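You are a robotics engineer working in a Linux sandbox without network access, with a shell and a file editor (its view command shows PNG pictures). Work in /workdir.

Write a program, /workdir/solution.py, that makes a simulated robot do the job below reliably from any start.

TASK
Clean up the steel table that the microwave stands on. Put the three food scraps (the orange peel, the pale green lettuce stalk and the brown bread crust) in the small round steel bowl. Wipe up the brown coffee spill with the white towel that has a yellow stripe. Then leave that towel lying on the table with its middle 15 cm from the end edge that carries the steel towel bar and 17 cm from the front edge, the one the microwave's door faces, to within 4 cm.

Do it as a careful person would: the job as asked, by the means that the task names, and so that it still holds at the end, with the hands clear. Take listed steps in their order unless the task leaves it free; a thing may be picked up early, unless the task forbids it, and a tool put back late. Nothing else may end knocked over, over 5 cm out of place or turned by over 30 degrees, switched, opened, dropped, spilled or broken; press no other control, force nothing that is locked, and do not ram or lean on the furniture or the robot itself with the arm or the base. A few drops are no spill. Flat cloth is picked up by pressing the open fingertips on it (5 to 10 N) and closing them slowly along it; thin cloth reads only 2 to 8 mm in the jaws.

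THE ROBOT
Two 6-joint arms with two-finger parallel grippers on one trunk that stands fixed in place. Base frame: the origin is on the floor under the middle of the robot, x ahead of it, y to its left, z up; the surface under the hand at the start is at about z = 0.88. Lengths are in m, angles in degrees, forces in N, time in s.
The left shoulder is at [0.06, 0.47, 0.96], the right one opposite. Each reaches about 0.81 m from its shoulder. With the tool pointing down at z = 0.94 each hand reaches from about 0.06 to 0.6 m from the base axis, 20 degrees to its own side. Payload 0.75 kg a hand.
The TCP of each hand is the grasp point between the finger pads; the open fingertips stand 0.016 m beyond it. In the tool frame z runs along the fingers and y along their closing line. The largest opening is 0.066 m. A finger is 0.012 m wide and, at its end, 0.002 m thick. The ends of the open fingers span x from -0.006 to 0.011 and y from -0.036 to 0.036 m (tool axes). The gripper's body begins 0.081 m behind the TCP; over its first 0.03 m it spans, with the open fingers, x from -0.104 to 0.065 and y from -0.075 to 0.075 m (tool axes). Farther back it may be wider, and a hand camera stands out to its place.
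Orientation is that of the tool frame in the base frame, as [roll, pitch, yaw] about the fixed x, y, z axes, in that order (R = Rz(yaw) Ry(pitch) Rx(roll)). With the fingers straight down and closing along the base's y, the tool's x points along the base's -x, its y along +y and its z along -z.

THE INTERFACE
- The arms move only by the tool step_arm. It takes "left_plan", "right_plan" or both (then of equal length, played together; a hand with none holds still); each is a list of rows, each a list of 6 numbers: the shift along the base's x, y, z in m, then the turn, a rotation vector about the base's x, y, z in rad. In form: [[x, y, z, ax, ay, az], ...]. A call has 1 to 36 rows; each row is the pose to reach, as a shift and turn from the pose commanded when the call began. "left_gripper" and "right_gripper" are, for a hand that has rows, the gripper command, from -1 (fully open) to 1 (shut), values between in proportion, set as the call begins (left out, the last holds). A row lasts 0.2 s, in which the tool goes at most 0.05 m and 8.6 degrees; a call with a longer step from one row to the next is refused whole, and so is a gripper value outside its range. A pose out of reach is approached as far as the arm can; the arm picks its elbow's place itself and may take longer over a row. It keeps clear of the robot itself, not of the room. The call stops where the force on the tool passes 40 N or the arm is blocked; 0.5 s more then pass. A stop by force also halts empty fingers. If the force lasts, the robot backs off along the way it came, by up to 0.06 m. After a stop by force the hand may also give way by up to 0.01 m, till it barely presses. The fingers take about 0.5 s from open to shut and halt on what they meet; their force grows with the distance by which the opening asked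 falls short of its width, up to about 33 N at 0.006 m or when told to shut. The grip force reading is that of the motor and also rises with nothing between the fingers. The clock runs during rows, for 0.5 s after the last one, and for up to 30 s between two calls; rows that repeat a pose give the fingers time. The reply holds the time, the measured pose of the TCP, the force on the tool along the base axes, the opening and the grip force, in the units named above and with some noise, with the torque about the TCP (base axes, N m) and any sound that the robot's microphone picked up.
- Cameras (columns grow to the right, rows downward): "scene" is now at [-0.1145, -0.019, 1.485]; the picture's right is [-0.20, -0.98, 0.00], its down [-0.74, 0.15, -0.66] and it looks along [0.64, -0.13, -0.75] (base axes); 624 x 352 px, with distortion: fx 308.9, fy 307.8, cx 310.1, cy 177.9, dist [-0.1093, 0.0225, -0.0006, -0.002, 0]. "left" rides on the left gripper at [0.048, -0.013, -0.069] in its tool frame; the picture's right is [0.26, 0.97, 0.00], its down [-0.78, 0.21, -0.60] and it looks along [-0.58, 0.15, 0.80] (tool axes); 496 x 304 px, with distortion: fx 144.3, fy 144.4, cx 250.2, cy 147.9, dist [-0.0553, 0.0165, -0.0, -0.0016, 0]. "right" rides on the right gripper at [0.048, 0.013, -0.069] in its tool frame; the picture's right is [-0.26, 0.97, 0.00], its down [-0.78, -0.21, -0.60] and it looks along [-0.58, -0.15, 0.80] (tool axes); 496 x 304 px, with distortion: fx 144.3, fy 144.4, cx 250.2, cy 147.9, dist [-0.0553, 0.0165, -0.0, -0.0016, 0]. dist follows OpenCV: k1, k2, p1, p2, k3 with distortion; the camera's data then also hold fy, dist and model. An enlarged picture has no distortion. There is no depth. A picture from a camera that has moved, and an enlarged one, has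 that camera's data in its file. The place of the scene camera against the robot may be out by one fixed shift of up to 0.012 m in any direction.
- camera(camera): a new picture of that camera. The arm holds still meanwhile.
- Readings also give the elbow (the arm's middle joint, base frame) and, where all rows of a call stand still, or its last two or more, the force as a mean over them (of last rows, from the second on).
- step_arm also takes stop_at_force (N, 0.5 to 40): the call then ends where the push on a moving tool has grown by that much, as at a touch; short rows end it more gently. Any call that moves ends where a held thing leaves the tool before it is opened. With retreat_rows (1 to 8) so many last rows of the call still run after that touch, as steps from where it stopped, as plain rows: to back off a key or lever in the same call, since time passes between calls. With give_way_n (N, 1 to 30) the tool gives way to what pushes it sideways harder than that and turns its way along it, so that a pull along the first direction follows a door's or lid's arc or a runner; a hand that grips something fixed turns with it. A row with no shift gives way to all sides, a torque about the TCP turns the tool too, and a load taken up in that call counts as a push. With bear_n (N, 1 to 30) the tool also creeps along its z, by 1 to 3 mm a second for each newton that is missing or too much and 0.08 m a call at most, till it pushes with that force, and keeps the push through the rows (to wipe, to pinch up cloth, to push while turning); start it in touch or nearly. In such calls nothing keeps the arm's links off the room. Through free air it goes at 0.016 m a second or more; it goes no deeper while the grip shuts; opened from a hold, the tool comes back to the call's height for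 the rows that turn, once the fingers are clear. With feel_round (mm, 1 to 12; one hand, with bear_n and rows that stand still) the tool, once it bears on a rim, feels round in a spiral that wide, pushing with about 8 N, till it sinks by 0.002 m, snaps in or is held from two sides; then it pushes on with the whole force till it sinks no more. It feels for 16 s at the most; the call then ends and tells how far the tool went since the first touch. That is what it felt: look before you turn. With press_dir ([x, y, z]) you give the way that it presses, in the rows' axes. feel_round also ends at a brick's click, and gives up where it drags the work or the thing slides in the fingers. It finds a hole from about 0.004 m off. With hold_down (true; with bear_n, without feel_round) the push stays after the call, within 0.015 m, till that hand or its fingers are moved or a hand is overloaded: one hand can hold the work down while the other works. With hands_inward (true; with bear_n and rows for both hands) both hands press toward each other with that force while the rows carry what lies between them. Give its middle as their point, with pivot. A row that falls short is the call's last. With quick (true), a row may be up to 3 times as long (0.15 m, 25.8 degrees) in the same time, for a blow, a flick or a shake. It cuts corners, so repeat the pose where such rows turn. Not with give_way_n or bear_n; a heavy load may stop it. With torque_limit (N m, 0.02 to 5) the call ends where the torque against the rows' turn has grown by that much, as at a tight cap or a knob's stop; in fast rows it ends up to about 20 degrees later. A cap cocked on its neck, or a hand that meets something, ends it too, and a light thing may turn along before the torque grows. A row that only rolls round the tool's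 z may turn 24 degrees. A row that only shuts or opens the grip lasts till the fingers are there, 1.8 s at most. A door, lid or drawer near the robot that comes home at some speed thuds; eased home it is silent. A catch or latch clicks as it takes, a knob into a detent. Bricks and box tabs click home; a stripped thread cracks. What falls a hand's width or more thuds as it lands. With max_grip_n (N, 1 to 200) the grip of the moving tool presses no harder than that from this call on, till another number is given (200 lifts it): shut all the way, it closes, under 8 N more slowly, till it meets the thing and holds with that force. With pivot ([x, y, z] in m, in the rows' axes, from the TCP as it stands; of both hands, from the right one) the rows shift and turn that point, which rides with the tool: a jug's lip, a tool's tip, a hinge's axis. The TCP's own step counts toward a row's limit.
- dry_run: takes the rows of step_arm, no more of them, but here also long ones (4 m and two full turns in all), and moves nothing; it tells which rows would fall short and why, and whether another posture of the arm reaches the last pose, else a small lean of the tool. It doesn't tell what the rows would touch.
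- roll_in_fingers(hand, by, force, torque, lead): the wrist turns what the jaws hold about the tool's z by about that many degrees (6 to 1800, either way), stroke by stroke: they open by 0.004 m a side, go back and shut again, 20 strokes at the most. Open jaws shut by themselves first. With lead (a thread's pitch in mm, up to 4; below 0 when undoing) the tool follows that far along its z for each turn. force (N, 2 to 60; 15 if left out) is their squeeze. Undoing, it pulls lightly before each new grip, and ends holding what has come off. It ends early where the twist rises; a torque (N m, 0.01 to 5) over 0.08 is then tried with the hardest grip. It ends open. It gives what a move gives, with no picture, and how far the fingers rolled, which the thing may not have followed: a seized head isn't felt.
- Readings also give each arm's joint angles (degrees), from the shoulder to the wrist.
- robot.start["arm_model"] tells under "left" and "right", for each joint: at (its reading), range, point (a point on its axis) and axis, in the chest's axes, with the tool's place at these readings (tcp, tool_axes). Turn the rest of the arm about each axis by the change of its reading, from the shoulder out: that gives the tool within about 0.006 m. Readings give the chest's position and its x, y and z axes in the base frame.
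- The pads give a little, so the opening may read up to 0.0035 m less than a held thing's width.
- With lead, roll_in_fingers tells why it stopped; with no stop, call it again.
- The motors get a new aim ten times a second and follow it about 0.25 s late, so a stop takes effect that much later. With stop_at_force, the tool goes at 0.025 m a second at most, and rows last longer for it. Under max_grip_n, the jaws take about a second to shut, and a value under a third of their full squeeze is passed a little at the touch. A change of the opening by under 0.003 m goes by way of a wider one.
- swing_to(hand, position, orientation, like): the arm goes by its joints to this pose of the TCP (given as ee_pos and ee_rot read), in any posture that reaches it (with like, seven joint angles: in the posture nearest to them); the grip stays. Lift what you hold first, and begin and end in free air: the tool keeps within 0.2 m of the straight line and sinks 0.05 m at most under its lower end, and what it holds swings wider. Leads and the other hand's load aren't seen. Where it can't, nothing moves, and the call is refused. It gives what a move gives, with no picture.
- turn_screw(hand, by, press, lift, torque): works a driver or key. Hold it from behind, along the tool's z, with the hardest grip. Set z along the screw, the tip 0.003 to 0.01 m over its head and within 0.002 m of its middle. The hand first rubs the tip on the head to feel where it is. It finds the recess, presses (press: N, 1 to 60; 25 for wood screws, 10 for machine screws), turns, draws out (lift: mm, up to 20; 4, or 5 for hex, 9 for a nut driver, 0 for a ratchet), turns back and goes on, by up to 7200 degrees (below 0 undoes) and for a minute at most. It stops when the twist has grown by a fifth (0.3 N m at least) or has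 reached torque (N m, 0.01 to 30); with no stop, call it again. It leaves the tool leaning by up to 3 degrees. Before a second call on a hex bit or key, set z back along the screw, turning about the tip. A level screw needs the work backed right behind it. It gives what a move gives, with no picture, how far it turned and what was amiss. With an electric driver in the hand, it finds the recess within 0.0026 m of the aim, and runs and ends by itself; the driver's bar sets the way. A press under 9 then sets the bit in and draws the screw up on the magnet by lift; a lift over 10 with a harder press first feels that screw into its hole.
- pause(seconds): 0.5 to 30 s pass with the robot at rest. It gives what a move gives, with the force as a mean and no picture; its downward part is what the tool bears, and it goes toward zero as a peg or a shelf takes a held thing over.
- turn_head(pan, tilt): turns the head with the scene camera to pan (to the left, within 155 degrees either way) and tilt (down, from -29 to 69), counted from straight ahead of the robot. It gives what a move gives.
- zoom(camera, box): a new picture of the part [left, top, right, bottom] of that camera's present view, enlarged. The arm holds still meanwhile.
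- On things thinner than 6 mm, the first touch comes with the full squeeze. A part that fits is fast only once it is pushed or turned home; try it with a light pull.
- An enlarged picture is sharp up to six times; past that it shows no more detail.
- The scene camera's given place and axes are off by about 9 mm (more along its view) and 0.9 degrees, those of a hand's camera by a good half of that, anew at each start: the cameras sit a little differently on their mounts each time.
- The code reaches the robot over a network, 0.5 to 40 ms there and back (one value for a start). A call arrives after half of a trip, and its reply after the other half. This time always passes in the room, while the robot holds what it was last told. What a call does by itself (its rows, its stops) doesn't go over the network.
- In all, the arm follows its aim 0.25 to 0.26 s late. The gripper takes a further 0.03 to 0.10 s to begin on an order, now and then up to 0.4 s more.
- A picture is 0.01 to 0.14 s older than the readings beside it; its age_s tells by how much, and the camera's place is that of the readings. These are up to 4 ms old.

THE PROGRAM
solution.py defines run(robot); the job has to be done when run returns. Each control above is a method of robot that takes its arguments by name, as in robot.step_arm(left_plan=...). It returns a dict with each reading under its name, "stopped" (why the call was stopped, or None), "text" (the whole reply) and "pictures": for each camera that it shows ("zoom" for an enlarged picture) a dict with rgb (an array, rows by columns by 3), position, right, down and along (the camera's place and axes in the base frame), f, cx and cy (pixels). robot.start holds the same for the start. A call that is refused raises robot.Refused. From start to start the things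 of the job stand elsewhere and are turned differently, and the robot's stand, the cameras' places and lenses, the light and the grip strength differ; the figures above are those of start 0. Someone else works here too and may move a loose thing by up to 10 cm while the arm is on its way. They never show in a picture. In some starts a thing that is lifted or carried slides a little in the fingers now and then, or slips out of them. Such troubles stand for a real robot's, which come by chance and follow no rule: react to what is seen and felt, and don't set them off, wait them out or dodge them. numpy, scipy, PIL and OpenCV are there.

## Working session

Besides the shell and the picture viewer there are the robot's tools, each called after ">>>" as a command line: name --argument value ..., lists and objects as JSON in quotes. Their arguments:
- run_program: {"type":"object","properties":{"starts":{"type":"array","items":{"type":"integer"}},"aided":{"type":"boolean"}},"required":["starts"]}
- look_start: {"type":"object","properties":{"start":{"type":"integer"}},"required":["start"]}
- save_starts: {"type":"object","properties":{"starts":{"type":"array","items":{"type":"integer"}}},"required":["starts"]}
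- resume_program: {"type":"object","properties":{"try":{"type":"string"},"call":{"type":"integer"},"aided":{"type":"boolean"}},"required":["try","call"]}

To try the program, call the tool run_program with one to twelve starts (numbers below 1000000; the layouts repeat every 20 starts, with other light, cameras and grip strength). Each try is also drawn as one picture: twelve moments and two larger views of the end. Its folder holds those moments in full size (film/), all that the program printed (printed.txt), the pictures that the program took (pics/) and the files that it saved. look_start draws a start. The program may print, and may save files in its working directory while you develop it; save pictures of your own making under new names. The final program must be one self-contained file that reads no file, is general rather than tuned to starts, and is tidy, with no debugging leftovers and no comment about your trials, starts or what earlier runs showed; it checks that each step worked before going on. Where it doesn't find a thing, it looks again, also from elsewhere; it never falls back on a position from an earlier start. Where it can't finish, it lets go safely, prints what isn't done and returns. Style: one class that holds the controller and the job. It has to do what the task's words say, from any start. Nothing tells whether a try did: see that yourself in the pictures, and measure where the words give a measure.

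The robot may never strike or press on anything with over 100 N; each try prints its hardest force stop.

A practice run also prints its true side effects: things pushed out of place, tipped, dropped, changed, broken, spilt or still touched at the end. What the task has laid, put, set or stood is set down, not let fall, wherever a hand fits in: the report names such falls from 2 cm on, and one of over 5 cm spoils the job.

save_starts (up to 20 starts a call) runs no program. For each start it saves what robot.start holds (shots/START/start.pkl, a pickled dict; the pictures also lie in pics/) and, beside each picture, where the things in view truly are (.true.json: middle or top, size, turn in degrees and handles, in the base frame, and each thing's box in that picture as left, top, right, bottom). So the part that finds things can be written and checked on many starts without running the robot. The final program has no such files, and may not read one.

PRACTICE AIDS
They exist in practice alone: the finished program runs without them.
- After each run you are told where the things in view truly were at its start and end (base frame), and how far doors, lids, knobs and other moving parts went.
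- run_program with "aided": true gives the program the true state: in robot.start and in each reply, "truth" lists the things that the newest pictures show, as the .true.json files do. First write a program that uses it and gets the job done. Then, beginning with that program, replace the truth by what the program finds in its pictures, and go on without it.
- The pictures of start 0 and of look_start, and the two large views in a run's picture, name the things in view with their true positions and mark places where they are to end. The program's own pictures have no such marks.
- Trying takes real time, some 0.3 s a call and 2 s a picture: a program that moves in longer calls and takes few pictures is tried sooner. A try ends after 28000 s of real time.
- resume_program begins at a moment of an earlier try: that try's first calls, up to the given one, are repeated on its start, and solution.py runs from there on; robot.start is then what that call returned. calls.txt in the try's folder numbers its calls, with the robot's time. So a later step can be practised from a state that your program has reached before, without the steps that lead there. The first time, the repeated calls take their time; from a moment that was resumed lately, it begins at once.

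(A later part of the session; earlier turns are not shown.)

View /tmp/v.png

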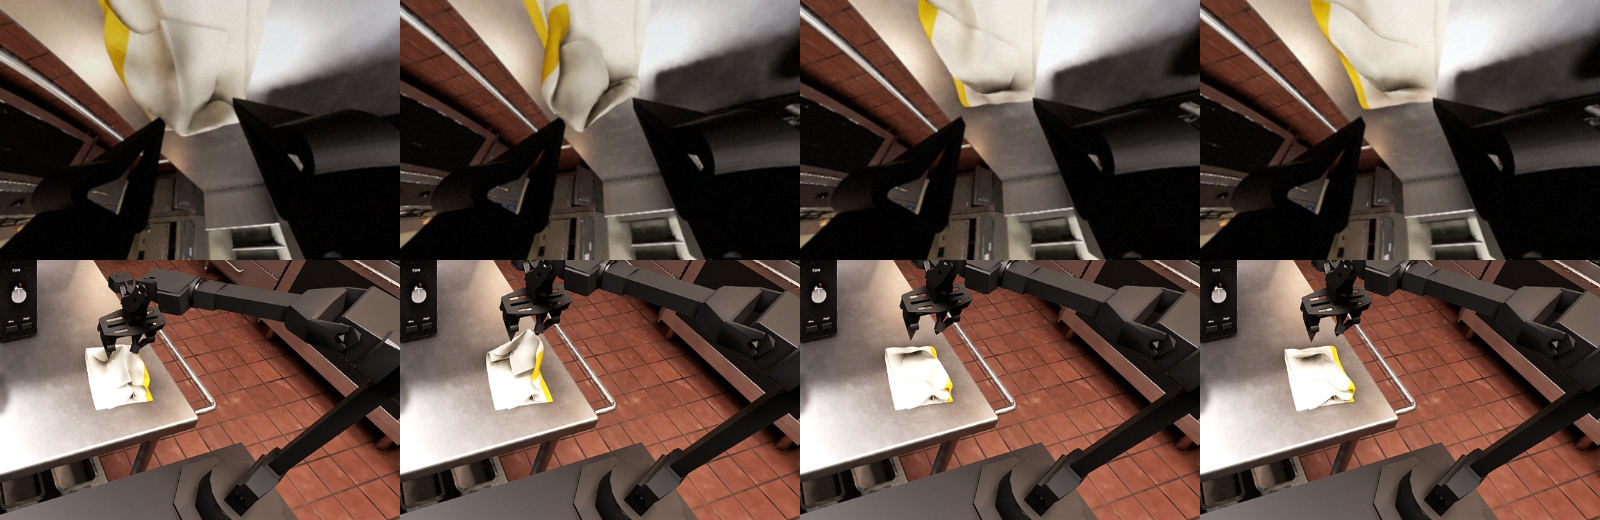

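```bash
cd /workdir; cat > dev/ends.py <<'E'
import sys,glob,re,cv2,numpy as np
run=sys.argv[1]; ims=[]
for d in sorted(glob.glob(f'/workdir/runs/{run}_start*')):
    L=open(d+'/log.txt').read().split('\n')
    z=[int(l.split()[0][1:]) for l in L if re.match(r"  #\d+ zoom \{'camera': 'scene'",l)]
    im=cv2.resize(cv2.imread(f'{d}/c{z[-3]:03d}_zoom.png'),(400,260)); cv2.putText(im,d.split('start')[-1],(5,20),0,0.7,(255,0,255),2); ims.append(im)
while len(ims)%4: ims.append(ims[0]*0)
cv2.imwrite('/tmp/v.png',np.vstack([np.hstack(ims[i:i+4]) for i in range(0,len(ims),4)]))
E
python3 dev/ends.py 023; for s in 138 158 178 3 6 7 12; do echo == $s; grep -E "^(plan_pinch|lay_towel|find_stain|check_towel TROUBLE)|STOP|bear_n': 8, '(left|right)_gripper': 1.0" runs/023_start$s/log.txt | cut -c1-170 | uniq | awk 'NR<14'; done
```

```text
== 138
plan_pinch ['arr(18, 2)'] -> ['right', [0.3406, -0.2961, 0.9034, -1.3656, 16.0]] 
  #260 t426.0 r n3 d[0. 0. 0.] {'bear_n': 8, 'right_gripper': 0.52} [0.353, -0.2943, 0.9023] [-177.3, 19.1, -176.5] F [-3.3, -1.7, 0.2] w 0.0168 1.8 STOP stopped in row 2
  #261 t427.9 r n3 d[0. 0. 0.] {'bear_n': 8, 'right_gripper': 1.0} [0.357, -0.2915, 0.9022] [-178.2, 20.5, -176.8] F [-1.1, -0.6, 11.3] w 0.0077 28.0  
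  #262 t429.0 r n3 d[0. 0. 0.] {'bear_n': 8, 'right_gripper': 1.0} [0.357, -0.2915, 0.9021] [-178.2, 20.5, -176.8] F [-1.6, 0.6, 16.9] w 0.0077 27.5  
find_stain ['arr(86, 71)'] -> None 
plan_pinch [[[0.142, 0.168]]] -> ['right', [0.3518, -0.258, 0.9034, -6.7713, 16.0]] 
  #298 t509.0 r n3 d[0. 0. 0.] {'bear_n': 8, 'right_gripper': 1.0} [0.3619, -0.2645, 0.9025] [-176.2, 18.5, 178.1] F [-1.7, -1.4, 14.7] w 0.0025 25.0  
  #299 t510.1 r n3 d[0. 0. 0.] {'bear_n': 8, 'right_gripper': 1.0} [0.3618, -0.2645, 0.9025] [-176.1, 18.5, 178.2] F [-0.3, -1.6, 12.8] w 0.0027 25.6  
plan_pinch [[[0.142, 0.168]]] -> ['right', [0.361, -0.233, 0.9034, 3.3016, 16.0]] 
  #323 t550.3 r n3 d[0. 0. 0.] {'bear_n': 8, 'right_gripper': 1.0} [0.3689, -0.24, 0.903] [-176.1, 18.1, -171.7] F [-2.8, -1.9, 9.1] w 0.0085 17.6  
  #324 t551.4 r n3 d[0. 0. 0.] {'bear_n': 8, 'right_gripper': 1.0} [0.3689, -0.2399, 0.9031] [-176.1, 18.1, -171.7] F [-0.2, -0.3, 15.0] w 0.0083 17.2  
lay_towel [] -> None [0.1502, 0.1651]
== 158
plan_pinch ['arr(18, 2)'] -> ['right', [0.3385, -0.2967, 0.9034, -1.2183, 16.0]] 
  #186 t300.2 r n3 d[0. 0. 0.] {'bear_n': 8, 'right_gripper': 0.0} [0.3542, -0.292, 0.9024] [-177.2, 18.4, -177.4] F [-3.4, -3.0, -0.3] w 0.0329 1.3 STOP stopped in row 2
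  #188 t303.6 r n3 d[0. 0. 0.] {'bear_n': 8, 'right_gripper': 1.0} [0.359, -0.2888, 0.9018] [-178.2, 20.1, -177.4] F [0.9, 2.3, 13.2] w 0.0077 17.1  
  #189 t304.7 r n3 d[0. 0. 0.] {'bear_n': 8, 'right_gripper': 1.0} [0.359, -0.2889, 0.9018] [-178.2, 20.1, -177.4] F [-0.1, 2.4, 13.6] w 0.0077 17.7  
find_stain ['arr(87, 72)'] -> None 
plan_pinch [[[0.142, 0.168]]] -> ['right', [0.3598, -0.2712, 0.9034, 57.4311, 16.0]] 
  #225 t385.1 r n3 d[0. 0. 0.] {'bear_n': 8, 'right_gripper': 0.52} [0.3613, -0.2732, 0.8989] [-176.4, 15.7, -118.4] F [3.0, -0.1, 3.0] w 0.0154 0.1 STOP stopped in row 3
  #226 t391.1 r n3 d[0. 0. 0.] {'bear_n': 8, 'right_gripper': 1.0} [0.3653, -0.2703, 0.8984] [-175.8, 17.2, -118.4] F [-0.1, 0.9, 16.5] w 0.0077 6.4  
  #227 t392.2 r n3 d[0. 0. 0.] {'bear_n': 8, 'right_gripper': 1.0} [0.3653, -0.2703, 0.8984] [-175.8, 17.2, -118.4] F [-1.8, -0.2, 11.1] w 0.0077 6.6  
lay_towel [] -> None [0.145, 0.1757]
== 178
plan_pinch ['arr(18, 2)'] -> ['right', [0.3407, -0.2986, 0.9034, -1.3483, 16.0]] 
  #199 t334.3 r n3 d[0. 0. 0.] {'bear_n': 8, 'right_gripper': 0.52} [0.356, -0.2916, 0.9029] [-176.9, 18.1, -177.4] F [-3.5, -3.2, -0.2] w 0.0184 0.0 STOP stopped in row 
  #200 t340.3 r n3 d[0. 0. 0.] {'bear_n': 8, 'right_gripper': 1.0} [0.3599, -0.2884, 0.9022] [-177.8, 19.5, -177.4] F [-0.6, 0.9, 13.7] w 0.0027 12.3  
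  #201 t341.4 r n3 d[0. 0. 0.] {'bear_n': 8, 'right_gripper': 1.0} [0.3599, -0.2884, 0.9022] [-177.8, 19.5, -177.4] F [-0.3, 0.6, 13.5] w 0.0027 13.2  
find_stain ['arr(87, 72)'] -> None 
plan_pinch [[[0.142, 0.168]]] -> ['right', [0.3513, -0.2684, 0.9034, 63.5038, 16.0]] 
  #237 t422.1 r n3 d[0. 0. 0.] {'bear_n': 8, 'right_gripper': 0.52} [0.3512, -0.273, 0.8985] [-177.3, 14.9, -112.1] F [1.4, -0.6, 4.8] w 0.0182 0.1 STOP stopped in row 2 
  #238 t428.1 r n3 d[0. 0. 0.] {'bear_n': 8, 'right_gripper': 1.0} [0.3553, -0.2705, 0.8983] [-176.6, 16.2, -112.1] F [-0.9, -1.1, 13.8] w 0.0023 7.8  
  #239 t429.2 r n3 d[0. 0. 0.] {'bear_n': 8, 'right_gripper': 1.0} [0.3553, -0.2704, 0.8982] [-176.6, 16.2, -112.1] F [2.3, 1.3, 15.5] w 0.0023 7.9  
lay_towel [] -> None [0.144, 0.1704]
== 3
plan_pinch ['arr(18, 2)'] -> ['right', [0.4008, -0.3282, 0.9034, 44.3881, 16.0]] 
  #157 t249.3 r n3 d[0. 0. 0.] {'bear_n': 8, 'right_gripper': 0.52} [0.4022, -0.3194, 0.902] [179.4, 18.6, -134.9] F [1.6, -1.1, 3.6] w 0.0185 0.1 STOP stopped in row 2 (
  #158 t255.3 r n3 d[0. 0. 0.] {'bear_n': 8, 'right_gripper': 1.0} [0.4068, -0.3172, 0.9016] [-179.9, 20.1, -134.7] F [2.7, 1.4, 15.0] w 0.0024 9.5  
  #159 t256.4 r n3 d[0. 0. 0.] {'bear_n': 8, 'right_gripper': 1.0} [0.4068, -0.3172, 0.9016] [-179.9, 20.2, -134.7] F [1.0, 0.9, 12.3] w 0.0024 9.3  
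find_stain ['arr(85, 70)'] -> None 
plan_pinch [[[0.142, 0.168]]] -> ['right', [0.4165, -0.3219, 0.9034, 46.7607, 16.0]] 
  #196 t341.5 r n3 d[0. 0. 0.] {'bear_n': 8, 'right_gripper': 1.0} [0.4177, -0.3124, 0.9018] [178.9, 18.4, -132.7] F [-1.6, 1.6, 14.4] w 0.0019 10.4  
  #197 t342.7 r n3 d[0. 0. 0.] {'bear_n': 8, 'right_gripper': 1.0} [0.4178, -0.3124, 0.9018] [178.9, 18.4, -132.7] F [-3.3, 0.9, 11.2] w 0.0019 10.8  
lay_towel [] -> None [0.1426, 0.1621]
== 6
plan_pinch ['arr(18, 2)'] -> ['right', [0.3557, -0.2856, 0.9034, -1.8593, 16.0]] 
  #168 t269.1 r n3 d[0. 0. 0.] {'bear_n': 8, 'right_gripper': 0.0} [0.3611, -0.291, 0.9015] [-178.1, 18.6, 179.7] F [-3.0, -3.1, -1.1] w 0.0322 1.6 STOP stopped in row 2 
  #170 t277.3 r n3 d[0. 0. 0.] {'bear_n': 8, 'right_gripper': 1.0} [0.3651, -0.2878, 0.9011] [-179.4, 20.1, 179.4] F [-2.8, -0.1, 12.7] w 0.0056 5.1  
  #171 t278.4 r n3 d[0. 0. 0.] {'bear_n': 8, 'right_gripper': 1.0} [0.3652, -0.2878, 0.9011] [-179.4, 20.1, 179.4] F [-3.2, 0.9, 16.0] w 0.0056 5.0  
find_stain ['arr(87, 73)'] -> None 
plan_pinch [[[0.142, 0.168]]] -> ['right', [0.3562, -0.2597, 0.9034, 67.7377, 16.0]] 
  #208 t358.8 r n3 d[0. 0. 0.] {'bear_n': 8, 'right_gripper': 0.52} [0.3568, -0.2663, 0.8972] [-178.7, 13.8, -110.5] F [-4.2, -2.0, 0.0] w 0.0179 0.0 STOP stopped in row 
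  #209 t360.8 r n3 d[0. 0. 0.] {'bear_n': 8, 'right_gripper': 1.0} [0.3607, -0.264, 0.8967] [-177.7, 15.2, -110.5] F [2.4, 0.8, 13.7] w 0.0022 23.8  
  #210 t361.9 r n3 d[0. 0. 0.] {'bear_n': 8, 'right_gripper': 1.0} [0.3606, -0.264, 0.8967] [-177.7, 15.2, -110.5] F [3.4, 1.1, 15.1] w 0.0022 23.1  
lay_towel [] -> None [0.1413, 0.1639]
== 7
plan_pinch ['arr(18, 2)'] -> ['right', [0.3935, -0.1669, 0.9034, 44.521, 16.0]] 
  #286 t457.3 r n3 d[0. 0. 0.] {'bear_n': 8, 'right_gripper': 1.0} [0.3938, -0.1705, 0.9003] [179.4, 16.8, -134.9] F [0.5, 1.9, 10.7] w 0.0048 22.4  
  #287 t458.4 r n3 d[0. 0. 0.] {'bear_n': 8, 'right_gripper': 1.0} [0.3937, -0.1705, 0.9002] [179.5, 16.8, -134.9] F [4.2, 4.6, 14.7] w 0.005 22.2  
find_stain ['arr(84, 69)'] -> None 
plan_pinch [[[0.142, 0.168]]] -> ['right', [0.418, -0.181, 0.9034, 46.859, 16.0]] 
  #323 t538.3 r n3 d[0. 0. 0.] {'bear_n': 8, 'right_gripper': 1.0} [0.4134, -0.1762, 0.9002] [179.6, 17.6, -133.0] F [4.2, 2.3, 15.2] w 0.0043 33.0  
  #324 t539.4 r n3 d[0. 0. 0.] {'bear_n': 8, 'right_gripper': 1.0} [0.4134, -0.1762, 0.9002] [179.6, 17.6, -133.0] F [2.0, 0.7, 12.6] w 0.0043 32.4  
lay_towel [] -> None [0.1417, 0.1546]
== 12
plan_pinch ['arr(18, 2)'] -> ['right', [0.4061, -0.344, 0.9034, -1.7085, 16.0]] 
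  #143 t217.2 r n3 d[0. 0. 0.] {'bear_n': 8, 'right_gripper': 1.0} [0.4062, -0.3503, 0.9007] [-175.7, 16.0, -176.3] F [0.9, 1.0, 13.7] w 0.0077 25.3  
  #144 t218.3 r n3 d[0. 0. 0.] {'bear_n': 8, 'right_gripper': 1.0} [0.4062, -0.3504, 0.9007] [-175.7, 16.0, -176.3] F [1.7, 0.5, 13.5] w 0.0077 25.0  
find_stain ['arr(87, 72)'] -> None 
plan_pinch [[[0.142, 0.168]]] -> ['right', [0.4054, -0.3289, 0.9034, -3.9217, 16.0]] 
  #180 t295.3 r n3 d[0. 0. 0.] {'bear_n': 8, 'right_gripper': 1.0} [0.4059, -0.3346, 0.9009] [-175.9, 16.0, -178.4] F [-3.2, 0.4, 13.5] w 0.0082 22.3  
  #181 t296.4 r n3 d[0. 0. 0.] {'bear_n': 8, 'right_gripper': 1.0} [0.4059, -0.3346, 0.9009] [-175.9, 16.0, -178.4] F [-2.9, 0.3, 12.1] w 0.0082 22.5  
lay_towel [] -> None [0.152, 0.1658]
```

View /tmp/v.png

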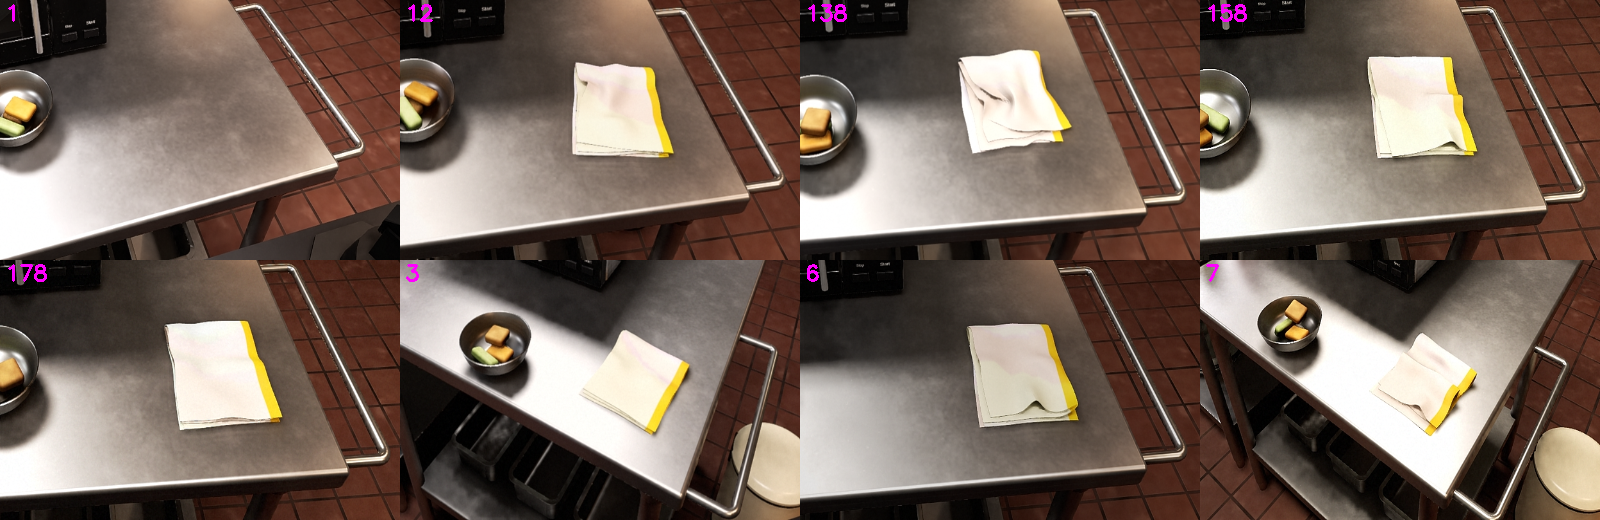

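```bash
cd /workdir; ls; ls dev; cat dev/build.sh; wc -l dev/p*.py; cat dev/p0_head.py
```

```text
__pycache__
dev
pics
runs
shots
solution.py
start0
view
an2.py
an3.py
an_play.py
base.py
brief.sh
build.sh
col.py
debug_tail.py
ed.py
ends.py
grid.py
log.sh
montage.py
old1
p0_head.py
p1_vision.py
p2_plan.py
p3_motion.py
p4_look.py
p5_scraps.py
p6_towel.py
p7_job.py
pinches.sh
pnp.py
rect.py
t2.py
t3.py
t4.py
t5.py
t6.py
t7.py
t8.py
test_bowl.py
test_hand.py
test_plan.py
test_scene.py
truth.py
util.py
vp.py
vp2.py
vp3.py
x_cal.py
x_pinch.py
x_play.py
x_scraps.py
#!/bin/bash
cd /workdir; cat dev/p[0-9]_*.py > solution.py
if [ "$1" != final ]; then cat dev/debug_tail.py >> solution.py; [ -n "$1" ] && cat $1 >> solution.py; fi
python3 -m py_compile solution.py && wc -l solution.py
   73 dev/p0_head.py
  339 dev/p1_vision.py
  301 dev/p2_plan.py
  160 dev/p3_motion.py
  221 dev/p4_look.py
  189 dev/p5_scraps.py
   80 dev/p6_towel.py
   60 dev/p7_job.py
   44 dev/pnp.py
 1467 total
"""Clean the microwave's table: scraps into the bowl, wipe up the spill, lay the towel down."""
import itertools

import cv2
import numpy as np
from scipy.spatial.transform import Rotation

# Places on the table are (u, v): u from the end edge with the towel bar, v from the front edge.
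# A hand's pose is (x, y, z, heading, lean): the fingers lean toward the heading, in degrees,
# and close across it.
TABLE_Z = 0.88
TABLE_SIZE = (0.84, 0.76)
# The table's edges are rounded, so that its flat top, from which u and v count, ends a little inside them.
TOWEL_GOAL = np.array([0.15, 0.17]) - [0.008, 0.002]
TOWEL_SIZE = np.array([0.18, 0.152])
TOWEL_HEIGHT, STRIPE_TO_MIDDLE = 0.005, 0.069
BOWL_RADIUS, BOWL_HEIGHT = 0.069, 0.051
SCRAP_COUNT, SCRAP_HEIGHT = 3, 0.016
DISPLAY_Z = 1.11
# Body, handle and dial of the microwave: corners (u, v, z) of boxes, from its display.
MICROWAVE = np.array([[[-0.052, 0.0, 0.0], [0.44, 0.4, 1.18]],
                      [[0.074, -0.046, 0.94], [0.094, 0.0, 1.125]],
                      [[-0.022, -0.02, 1.015], [0.022, 0.0, 1.06]]])

HANDS = ("left", "right")
UPPER_ARM, FOREARM, WRIST_TO_TCP = 0.306, 0.3, 0.2
# Shoulder and elbow trail their aims, in degrees per metre of reach: by weight, and by friction.
SAG_FROM, SAG, FRICTION_LAG = np.array([0.35, 0.42]), np.array([1.3, 4.5]), np.array([1.9, 1.3])
# How far the hand yields to a newton from below, per square metre of reach.
YIELD = 0.0067
# How far the joints' readings may be off, from the base to the wrist.
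OFFSET_SPREAD = np.radians([0.7, 0.1, 0.1, 3.0, 3.0, 3.0])
FULL_OPENING, RIM_OPENING, LIGHT_GRIP = 0.066, 0.042, 15
PINCH_TRIES = ((8, 0), (10, -1.5), (10, 1.5), (10, -3), (10, 3))  # push in N, roll in degrees
UP, DOWN = np.array([0.0, 0.0, 1.0, 0.0, 0.0]), [0.0, 0.0, -1.0]
HOVER, CARRY_Z, SEARCH_Z, PARK_Z, PARK_RADIUS = 0.035, 0.975, 1.02, 1.17, 0.25
# Balls (x, y, z, radius) in tool axes that fill one shut finger and the gripper's body.
FINGER = np.array([[-0.004, 0.002, 0.014, 0.002], [0.009, 0.002, 0.014, 0.002],
                   [-0.003, 0.004, 0.0, 0.004], [0.007, 0.004, 0.0, 0.004],
                   [0.002, 0.008, -0.018, 0.008], [0.002, 0.011, -0.038, 0.011],
                   [0.002, 0.015, -0.06, 0.015]])
BODY = np.array([[x, y, -0.098, 0.019] for x in (-0.017, 0.017) for y in (-0.058, -0.02, 0.02, 0.058)]
                + [[0.054, 0.0, -0.078, 0.014], [-0.087, 0.0, -0.115, 0.03], [-0.05, 0.0, -0.13, 0.03],
                   [0.0, 0.0, -0.145, 0.04], [0.0, 0.0, -0.2, 0.04]])
CAMERA_BALL = 8


class Trouble(Exception):
    """A step did not work."""


class TableCleaner:
    """Sees, plans, moves and does the job."""

    def __init__(self, robot):
        self.robot = robot
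        self.readings = robot.start
        chest = np.array(robot.start["chest position"])
        self.shoulder = {hand: chest + robot.start["arm_model"][hand]["point"][1] for hand in HANDS}
        self.opening = dict.fromkeys(HANDS, FULL_OPENING)
        self.load = dict.fromkeys(HANDS)
        self.parked = dict.fromkeys(HANDS, False)
        self.lead = {hand: np.zeros(2) for hand in HANDS}
        self.trend = {hand: np.zeros(2) for hand in HANDS}
        self.offsets = {hand: np.zeros(6) for hand in HANDS}
        self.edges = {hand: [] for hand in HANDS}
        self.head_error = np.zeros(6)
        self.corner = self.axes = self.microwave = self.view = None
        self.bowl = self.bowl_home = self.towel = self.towel_side = self.spill = None
        self.scraps, self.in_bowl, self.failed_grasps, self.disputed = [], [], [], []
        self.lined_up = {}
        self.wanted_reach, self.wanted_room, self.delivered, self.failed_pinches = 0.045, 0.03, 0, 0
```

```bash
cd /workdir; cat dev/p1_vision.py
```

```text
    # ------------------------------------------------------------------ picture geometry

    @staticmethod
    def unit(degrees):
        angle = np.radians(degrees)
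        return np.stack([np.cos(angle), np.sin(angle)], axis=-1)

    @staticmethod
    def bearing(vector):
        return np.degrees(np.arctan2(vector[..., 1], vector[..., 0]))

    @staticmethod
    def wrap(degrees, period=360):
        return (degrees + period / 2) % period - period / 2

    @staticmethod
    def at_height(xy, z):
        xy = np.asarray(xy, float)
        return np.concatenate([xy, np.broadcast_to(z, xy.shape[:-1])[..., None]], axis=-1)

    def to_base(self, uv):
        return self.corner + np.asarray(uv) @ self.axes

    def to_table(self, xy):
        return (np.asarray(xy)[..., :2] - self.corner) @ self.axes.T

    def on_table(self, xy, margin=0.0):
        uv = self.to_table(xy)
        return np.all((uv > margin) & (uv < np.array(TABLE_SIZE) - margin), axis=-1)

    @staticmethod
    def project(pic, points):
        """Pixels of points; those that the lens cannot see land far outside the picture."""
        d = points - pic["position"]
        depth = np.maximum(d @ pic["along"], 1e-3)
        x, y = d @ pic["right"] / depth, d @ pic["down"] / depth
        r2 = x * x + y * y
        k1, k2, p1, p2 = pic.get("dist", np.zeros(5))[:4]
        k = 1 + k1 * r2 + k2 * r2 * r2
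        px = np.stack([pic["f"] * (x * k + 2 * p1 * x * y + p2 * (r2 + 2 * x * x)) + pic["cx"],
                       pic.get("fy", pic["f"]) * (y * k + p1 * (r2 + 2 * y * y) + 2 * p2 * x * y)
                       + pic["cy"]], axis=-1)
        return np.clip(px, -2e4, 2e4)

    @staticmethod
    def rays(pic, pixels):
        lens = np.array([[pic["f"], 0, pic["cx"]], [0, pic.get("fy", pic["f"]), pic["cy"]], [0, 0, 1]])
        flat = cv2.undistortPoints(np.array(pixels, float).reshape(-1, 1, 2), lens,
                                   np.array(pic.get("dist", np.zeros(5)), float))[:, 0]
        return flat[:, :1] * pic["right"] + flat[:, 1:] * pic["down"] + pic["along"]

    def on_plane(self, pic, pixels, z):
        """Where the rays of pixels meet the level plane at z (far away if they never do)."""
        rays = self.rays(pic, pixels)
        reach = (z - pic["position"][2]) / np.minimum(rays[:, 2:], -1e-3)
        return pic["position"][:2] + rays[:, :2] * reach

    def sample(self, pic, image, xy, z):
        """The image's values at a grid of places on a level plane, and which of them it shows."""
        px = self.project(pic, self.at_height(xy, z)).astype(np.float32)
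        height, width = image.shape[:2]
        seen = np.all((px > 1) & (px < [width - 2, height - 2]), axis=-1)
        return cv2.remap(image, px[..., 0], px[..., 1], cv2.INTER_LINEAR,
                         borderMode=cv2.BORDER_REPLICATE), seen

    @staticmethod
    def grid(first, second):
        return np.stack(np.meshgrid(first, second), axis=-1)

    def outline_mask(self, pic, points):
        mask = np.zeros(pic["rgb"].shape[:2], np.uint8)
        hull = cv2.convexHull(self.project(pic, points).round().astype(np.int32))
        return cv2.fillConvexPoly(mask, hull, 1) > 0

    @staticmethod
    def smoothed(pic, sigma=0.8):
        return cv2.GaussianBlur(pic["rgb"].astype(np.float32), (0, 0), sigma)

    def balanced(self, pic):
        """Red, green and blue, with the colour cast taken out by way of the grey steel."""
        rgb = self.smoothed(pic)
        top, low = rgb.max(axis=2), rgb.min(axis=2)
        grey = (low > 0.7 * top) & (top > 70) & (top < 245)
        if grey.sum() > 500:
            cast = np.median(rgb[grey] / rgb[grey].mean(axis=1, keepdims=True), axis=0)
            rgb = rgb / np.clip(cast, 0.9, 1.1).astype(np.float32)
        return cv2.split(rgb)

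    @staticmethod
    def blobs(mask, least):
        count, labels, stats, _ = cv2.connectedComponentsWithStats(mask.astype(np.uint8))
        return [labels == i for i in range(1, count) if stats[i, cv2.CC_STAT_AREA] >= least]

    @staticmethod
    def opened(mask):
        return cv2.morphologyEx(mask.astype(np.uint8), cv2.MORPH_OPEN, np.ones((3, 3))) > 0

    @staticmethod
    def pixels_of(mask):
        return np.argwhere(mask)[:, ::-1].astype(float)

    def outline_on_plane(self, pic, mask, z):
        outlines = cv2.findContours(mask.astype(np.uint8), cv2.RETR_EXTERNAL, cv2.CHAIN_APPROX_NONE)[0]
        return self.on_plane(pic, max(outlines, key=len)[:, 0], z).astype(np.float32)

    # ------------------------------------------------------------------ calibration by straight edges

    def find_edges(self, pic, hand=None):
        """Straight edges as pairs of rays to their ends, leaving out those of a hand's own fingers."""
        scale = 260 if hand else 1.5 * pic["f"]
        middle = np.array([500, 320])
        flat = (self.grid(*map(np.arange, 2 * middle)) - middle) / scale
        frame = np.array([pic["right"], pic["down"]])
        px = self.project(pic, pic["position"] + flat @ frame + pic["along"]).astype(np.float32)
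        grey = np.sqrt(255 * pic["rgb"].mean(axis=2, dtype=np.float32))
        straightened = cv2.remap(grey, px, None, cv2.INTER_CUBIC, borderMode=cv2.BORDER_REPLICATE)
        lines = cv2.createLineSegmentDetector(cv2.LSD_REFINE_STD, 0.6).detect(np.uint8(straightened.clip(0, 255)))[0]
        ends = (np.reshape([] if lines is None else lines, (-1, 2, 2)) - middle) / scale
        rays = ends @ frame + pic["along"]
        px = self.project(pic, pic["position"] + rays.mean(axis=1))
        keep = np.all((px > 3) & (px < np.array(grey.shape[::-1]) - 4), axis=1)
        keep &= np.linalg.norm(ends[:, 0] - ends[:, 1], axis=1) > 22 / scale
        if hand:
            x, y = (ends.mean(axis=1) * [1 if hand == "left" else -1, 1]).T
            keep &= ~((x < -0.32 - 0.33 * y) & (y > -0.45)) & ~((x > 0.25 + 0.1 * y) & (y > 0.3 * x - 0.39))
        return rays[keep] / np.linalg.norm(rays[keep], axis=-1, keepdims=True)

    def fit_angles(self, views, spread):
        """The turns about given axes that make the edges of (edges, axes) views run along the table or upright."""
        rays = np.concatenate([edges for edges, _ in views])
        turns = np.concatenate([np.broadcast_to(axes, (len(edges), *axes.shape)) for edges, axes in views])
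        directions = np.vstack([self.at_height(self.axes, 0.0), UP[:3]])
        normals = np.cross(rays[:, 0], rays[:, 1])
        length = np.linalg.norm(normals, axis=1, keepdims=True)
        normals, noise = normals / length, 0.005 + 0.0012 / length
        scale = noise * np.sqrt(np.maximum(1 - (rays.mean(axis=1) @ directions.T) ** 2, 0.06))

        def misfits(angles):
            turned = Rotation.from_rotvec(angles @ turns).apply(normals)
            slopes = np.cross(turned[:, None], directions) @ turns.transpose(0, 2, 1)
            return turned @ directions.T / scale, slopes / scale[..., None]

        misfit, slopes = misfits(np.zeros(len(spread)))
        longest = np.argsort(-length[:, 0])[:300]
        trials = np.array(list(itertools.product(*[np.linspace(-2.7, 2.7, 19) * wide if wide > 0.015 else [0]
                                                   for wide in spread])))
        off = abs(misfit[longest, :, None] + slopes[longest] @ trials.T).min(axis=1) / (1 + 0.008 / noise[longest])
        votes = (np.exp(-off ** 2 / 2) * length[longest]).sum(axis=0) - 0.03 * ((trials / spread) ** 2).sum(axis=1)
        angles = trials[votes.argmax()]
        for tolerance in (3, 2.5, 2, 1.5, 1.5, 1.5):
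            misfit, slopes = misfits(angles)
            nearest = np.arange(len(rays)), abs(misfit).argmin(axis=1)
            weighted = slopes[nearest].T / (1 + (misfit[nearest] / tolerance) ** 2) ** 2 / len(views) ** 0.5
            angles = angles - np.linalg.solve(weighted @ slopes[nearest] + np.diag(spread ** -2),
                                              weighted @ misfit[nearest] + angles / spread ** 2)
        return angles

    @staticmethod
    def corrected(pic, error, pivot):
        """The picture with its camera shifted, and turned about a pivot."""
        turn = Rotation.from_rotvec(error[3:])
        return dict(pic, position=pivot + turn.apply(pic["position"] - pivot) + error[:3],
                    **{axis: turn.apply(np.array(pic[axis])) for axis in ("right", "down", "along")})

    # ------------------------------------------------------------------ table and microwave

    def find_displays(self, pic):
        """Rays to light blue digits on black within the robot's surroundings."""
        red, green, blue = cv2.split(self.smoothed(pic, 1.2))
        lit = (np.minimum(green, blue) - red > 18) & (green > 0.8 * blue) & (green > 70)
        found = []
        for blob in self.blobs(cv2.dilate(lit.astype(np.uint8), np.ones((7, 7))), 80):
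            around = cv2.dilate(blob.astype(np.uint8), np.ones((7, 7))) > blob
            pixel = self.pixels_of(blob & lit).mean(axis=0)
            place = self.on_plane(pic, pixel, DISPLAY_Z)[0]
            if np.median(green[around]) < 60 and np.linalg.norm(place) < 1.5:
                found.append((place, self.rays(pic, pixel)[0]))
        return found

    def find_table(self, pic):
        """Fit the front and end edges of a bright top around the microwave's display."""
        steel = np.log(self.smoothed(pic).min(axis=2) + 10)
        us, vs = np.arange(-0.75, 0.75, 0.01), np.arange(-0.65, 0.55, 0.01)
        corners = self.grid(us, vs)
        plausible = np.all(corners < -0.18, axis=-1)
        best = (0.85, None, None)
        for (anchor, _), turn in itertools.product(self.find_displays(pic), range(0, 360, 2)):
            axes = self.unit(np.array([turn + 90, turn]))
            if anchor @ axes[1] < 0.2:
                continue
            view, seen = self.sample(pic, steel, anchor + corners @ axes, TABLE_Z)
            across = np.clip(np.roll(view, -1, 1) - np.roll(view, 1, 1), -0.7, 0.7) * seen
            inward = np.clip(np.roll(view, -1, 0) - np.roll(view, 1, 0), -0.7, 0.7) * seen
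            front = cv2.blur(inward, (70, 1), anchor=(0, 0))
            end = cv2.blur(across, (1, 55), anchor=(0, 0))
            top = cv2.blur(view, (70, 15), anchor=(0, 0))
            score = (front + end + 0.5 * np.minimum(top - 4.6, 0.2)) * plausible
            at = np.unravel_index(score.argmax(), score.shape)
            if score[at] > best[0]:
                best = (score[at], anchor + corners[at] @ axes, axes)
        if best[1] is not None:
            self.corner, self.axes = best[1:]
        return best[1] is not None

    def refine_table(self, pic):
        """Lay both edges exactly on the step from the bright top to what lies around it."""
        steel = np.log(self.smoothed(pic).min(axis=2) + 10)
        offsets = np.arange(-0.03, 0.03, 0.001)
        strips = (self.grid(np.arange(0.03, 0.7, 0.005), offsets),
                  self.grid(np.arange(0.03, 0.45, 0.005), offsets)[..., ::-1])
        best = None
        for turn in self.bearing(self.axes[1]) + np.arange(-3, 3.1, 0.25):
            axes = self.unit(np.array([turn + 90, turn]))
            score, shift = 0, []
            for strip in strips:
                view, seen = self.sample(pic, steel, self.corner + strip @ axes, TABLE_Z)
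                steps = (np.clip(view[6:] - view[:-6], -1, 1) * seen[3:-3]).mean(axis=1)
                score += steps.max()
                shift.append(offsets[3 + steps.argmax()])
            if best is None or score > best[0]:
                best = (score, self.corner + np.array(shift[::-1]) @ axes, axes)
        self.corner, self.axes = best[1:]

    def find_microwave(self, wide, close):
        """The (u, v) of the display on the microwave's front, from the front's black lower edge."""
        displays = [d for d in self.find_displays(wide) if self.on_table(d[0])]
        if not displays:
            return None
        place, ray = displays[0]
        u, v = self.to_table(place)
        vs = np.arange(v - 0.05, v + 0.05, 0.001)
        strip = self.to_base(self.grid(np.arange(u, u + 0.35, 0.005), vs))
        view, seen = self.sample(close, np.log(self.smoothed(close).mean(axis=2) + 5), strip, TABLE_Z + 0.005)
        steps = (np.clip(view[:-10] - view[10:], -1, 1) * seen[5:-5]).mean(axis=1)
        front = vs[5 + steps.argmax()]
        along = self.axes @ ray[:2]
        return np.array([u + (front - v) * along[0] / along[1], front])

    # ------------------------------------------------------------------ loose things

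    def find_bowl(self, pic, near, span):
        """The middle of the bowl's rim within span of a place, and how much of the rim shows."""
        step = 0.002
        count = int((span + BOWL_RADIUS) / step) + 4
        offsets = self.grid(*[np.arange(-count, count + 1) * step] * 2)
        size = int(BOWL_RADIUS / step) + 3
        spokes = offsets[count - size:count + size + 1, count - size:count + size + 1] @ [1, 1j]
        ring = np.exp(-((abs(spokes) - BOWL_RADIUS) / step) ** 2 / 2)
        ring = ring / ring.sum() * np.exp(2j * np.angle(spokes))
        bright = np.log(self.smoothed(pic, 0.6).mean(axis=2) + 20)
        view, seen = self.sample(pic, bright, near + offsets, TABLE_Z + BOWL_HEIGHT)
        slope = cv2.Sobel(view, cv2.CV_64F, 1, 0) + 1j * cv2.Sobel(view, cv2.CV_64F, 0, 1)
        edges = slope ** 2 / (abs(slope) ** 2 + 0.3 ** 2) * seen
        score = cv2.filter2D(edges.real, -1, ring.real) + cv2.filter2D(edges.imag, -1, ring.imag)
        score *= (np.linalg.norm(offsets, axis=-1) < span) & self.on_table(near + offsets)
        at = np.unravel_index(score.argmax(), score.shape)
        return near + offsets[at], score[at]

    def bowl_mask(self, pic, bowl):
        circle = self.unit(np.arange(0, 360, 10))
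        return self.outline_mask(pic, np.vstack([
            self.at_height(bowl + (BOWL_RADIUS + 0.003) * circle, TABLE_Z + BOWL_HEIGHT),
            self.at_height(bowl + 0.058 * circle, TABLE_Z + 0.02),
            self.at_height(bowl + 0.04 * circle, TABLE_Z)]))

    def food_colours(self, pic):
        """Masks of pale green and of orange to brown."""
        red, green, blue = self.balanced(pic)
        yellow = (green - blue) / (green + 15)
        bleached = (green > 0.88 * green.max()) & (2 * green - red - blue > 0.08 * green) & (green > red)
        pale_green = (green > 0.97 * red) & (yellow > 0.17) & (green > 40) | bleached
        warm = ((yellow > 0.27) & (green <= 0.97 * red) & (green > 0.52 * red) & (red > 50)
                & (green - blue > 0.7 * (red - green)))
        return pale_green, warm

    def find_scraps(self, pic, hidden=False):
        """Scraps as rectangles around their lit tops, outside the hidden part of the picture."""
        red, green, blue = self.balanced(pic)
        hidden = np.broadcast_to(hidden, red.shape)
        cut = cv2.dilate(np.pad(hidden, 1, constant_values=True).astype(np.uint8), np.ones((5, 5)))[1:-1, 1:-1] > 0
        pale_green, warm = self.food_colours(pic)
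        found = []
        for mask, shade in itertools.product((pale_green | warm, pale_green, warm), (0.62, 0.3, 0.8)):
            for blob in self.blobs(self.opened(mask & ~hidden), 40):
                top = self.opened(blob & (green > shade * np.percentile(green[blob], 75)))
                if top.sum() < 30:
                    continue
                outline = self.outline_on_plane(pic, top, TABLE_Z + SCRAP_HEIGHT - 0.003)
                middle, size, turn = cv2.minAreaRect(outline)
                stripe = np.median(blue[top] / (green[top] + 1)) < 0.27 and np.median(green[top] / red[top]) > 0.85
                if (self.on_table(middle, -0.02) and not stripe and 0.01 < min(size) < 0.055
                        and 0.024 < max(size) < 0.075 and cv2.contourArea(outline) > 0.68 * size[0] * size[1]
                        and all(np.linalg.norm(other["xy"] - middle) > 0.022 for other in found)):
                    found.append({"xy": np.array(middle), "turn": turn + 90 * (size[1] > size[0]),
                                  "size": np.sort(size)[::-1] + 0.002, "whole": not (blob & cut).any()})
        return found

    def find_towel(self, pic):
        """The towel's middle and turn, from its stripe and the side on which the cloth lies."""
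        red, green, blue = self.balanced(pic)
        stripe = (blue < 0.36 * green) & (green > 0.76 * red) & (green < 1.1 * red) & (green > 70)
        best = None
        for blob in self.blobs(cv2.dilate(stripe.astype(np.uint8), np.ones((5, 5))), 60):
            places = self.on_plane(pic, self.pixels_of(blob & stripe), TABLE_Z + 0.007)
            middle = places.mean(axis=0)
            along, across = np.linalg.eigh(np.cov(places.T))[1].T[::-1]
            ends = np.percentile((places - middle) @ along, [0.5, 99.5])
            length = ends[1] - ends[0]
            if self.on_table(middle, -0.02) and 0.08 < length < 0.3 and (best is None or length > best[0]):
                best = (length, middle + along * ends.mean(), along, across)
        if best is None:
            return None
        _, middle, along, across = best
        white = np.minimum(np.minimum(red, green), blue)

        def likeness(side):
            patch = self.grid(np.linspace(-0.06, 0.06, 15), np.linspace(0.025, 0.125, 15))
            places = middle + patch @ np.array([along, side * across])
            view, seen = self.sample(pic, white, places, TABLE_Z + 0.005)
            level = np.percentile(view * seen * self.on_table(places), [15, 85])
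            known = self.towel_side is not None and side * across @ self.towel_side > 0.5
            return known, 2 * level[0] - level[1]

        self.towel_side = inward = max((1, -1), key=likeness) * across
        return {"xy": middle + STRIPE_TO_MIDDLE * inward, "turn": self.bearing(along), "inward": inward,
                "size": TOWEL_SIZE}

    def find_spill(self, pic):
        """The outline, in (u, v), of the largest dark brown patch on the table."""
        red, green, blue = self.balanced(pic)
        brown = (blue < 0.3 * red - 1) & (green < 0.6 * red) & (red > 12)
        best = (0.0006, None)
        for blob in self.blobs(self.opened(brown), 60):
            places = self.on_plane(pic, self.pixels_of(blob), TABLE_Z).astype(np.float32)
            outline = cv2.convexHull(places)[:, 0]
            area = cv2.contourArea(outline)
            if self.on_table(outline).all() and best[0] < area < 0.03:
                best = (area, self.to_table(outline))
        return best[1]
```

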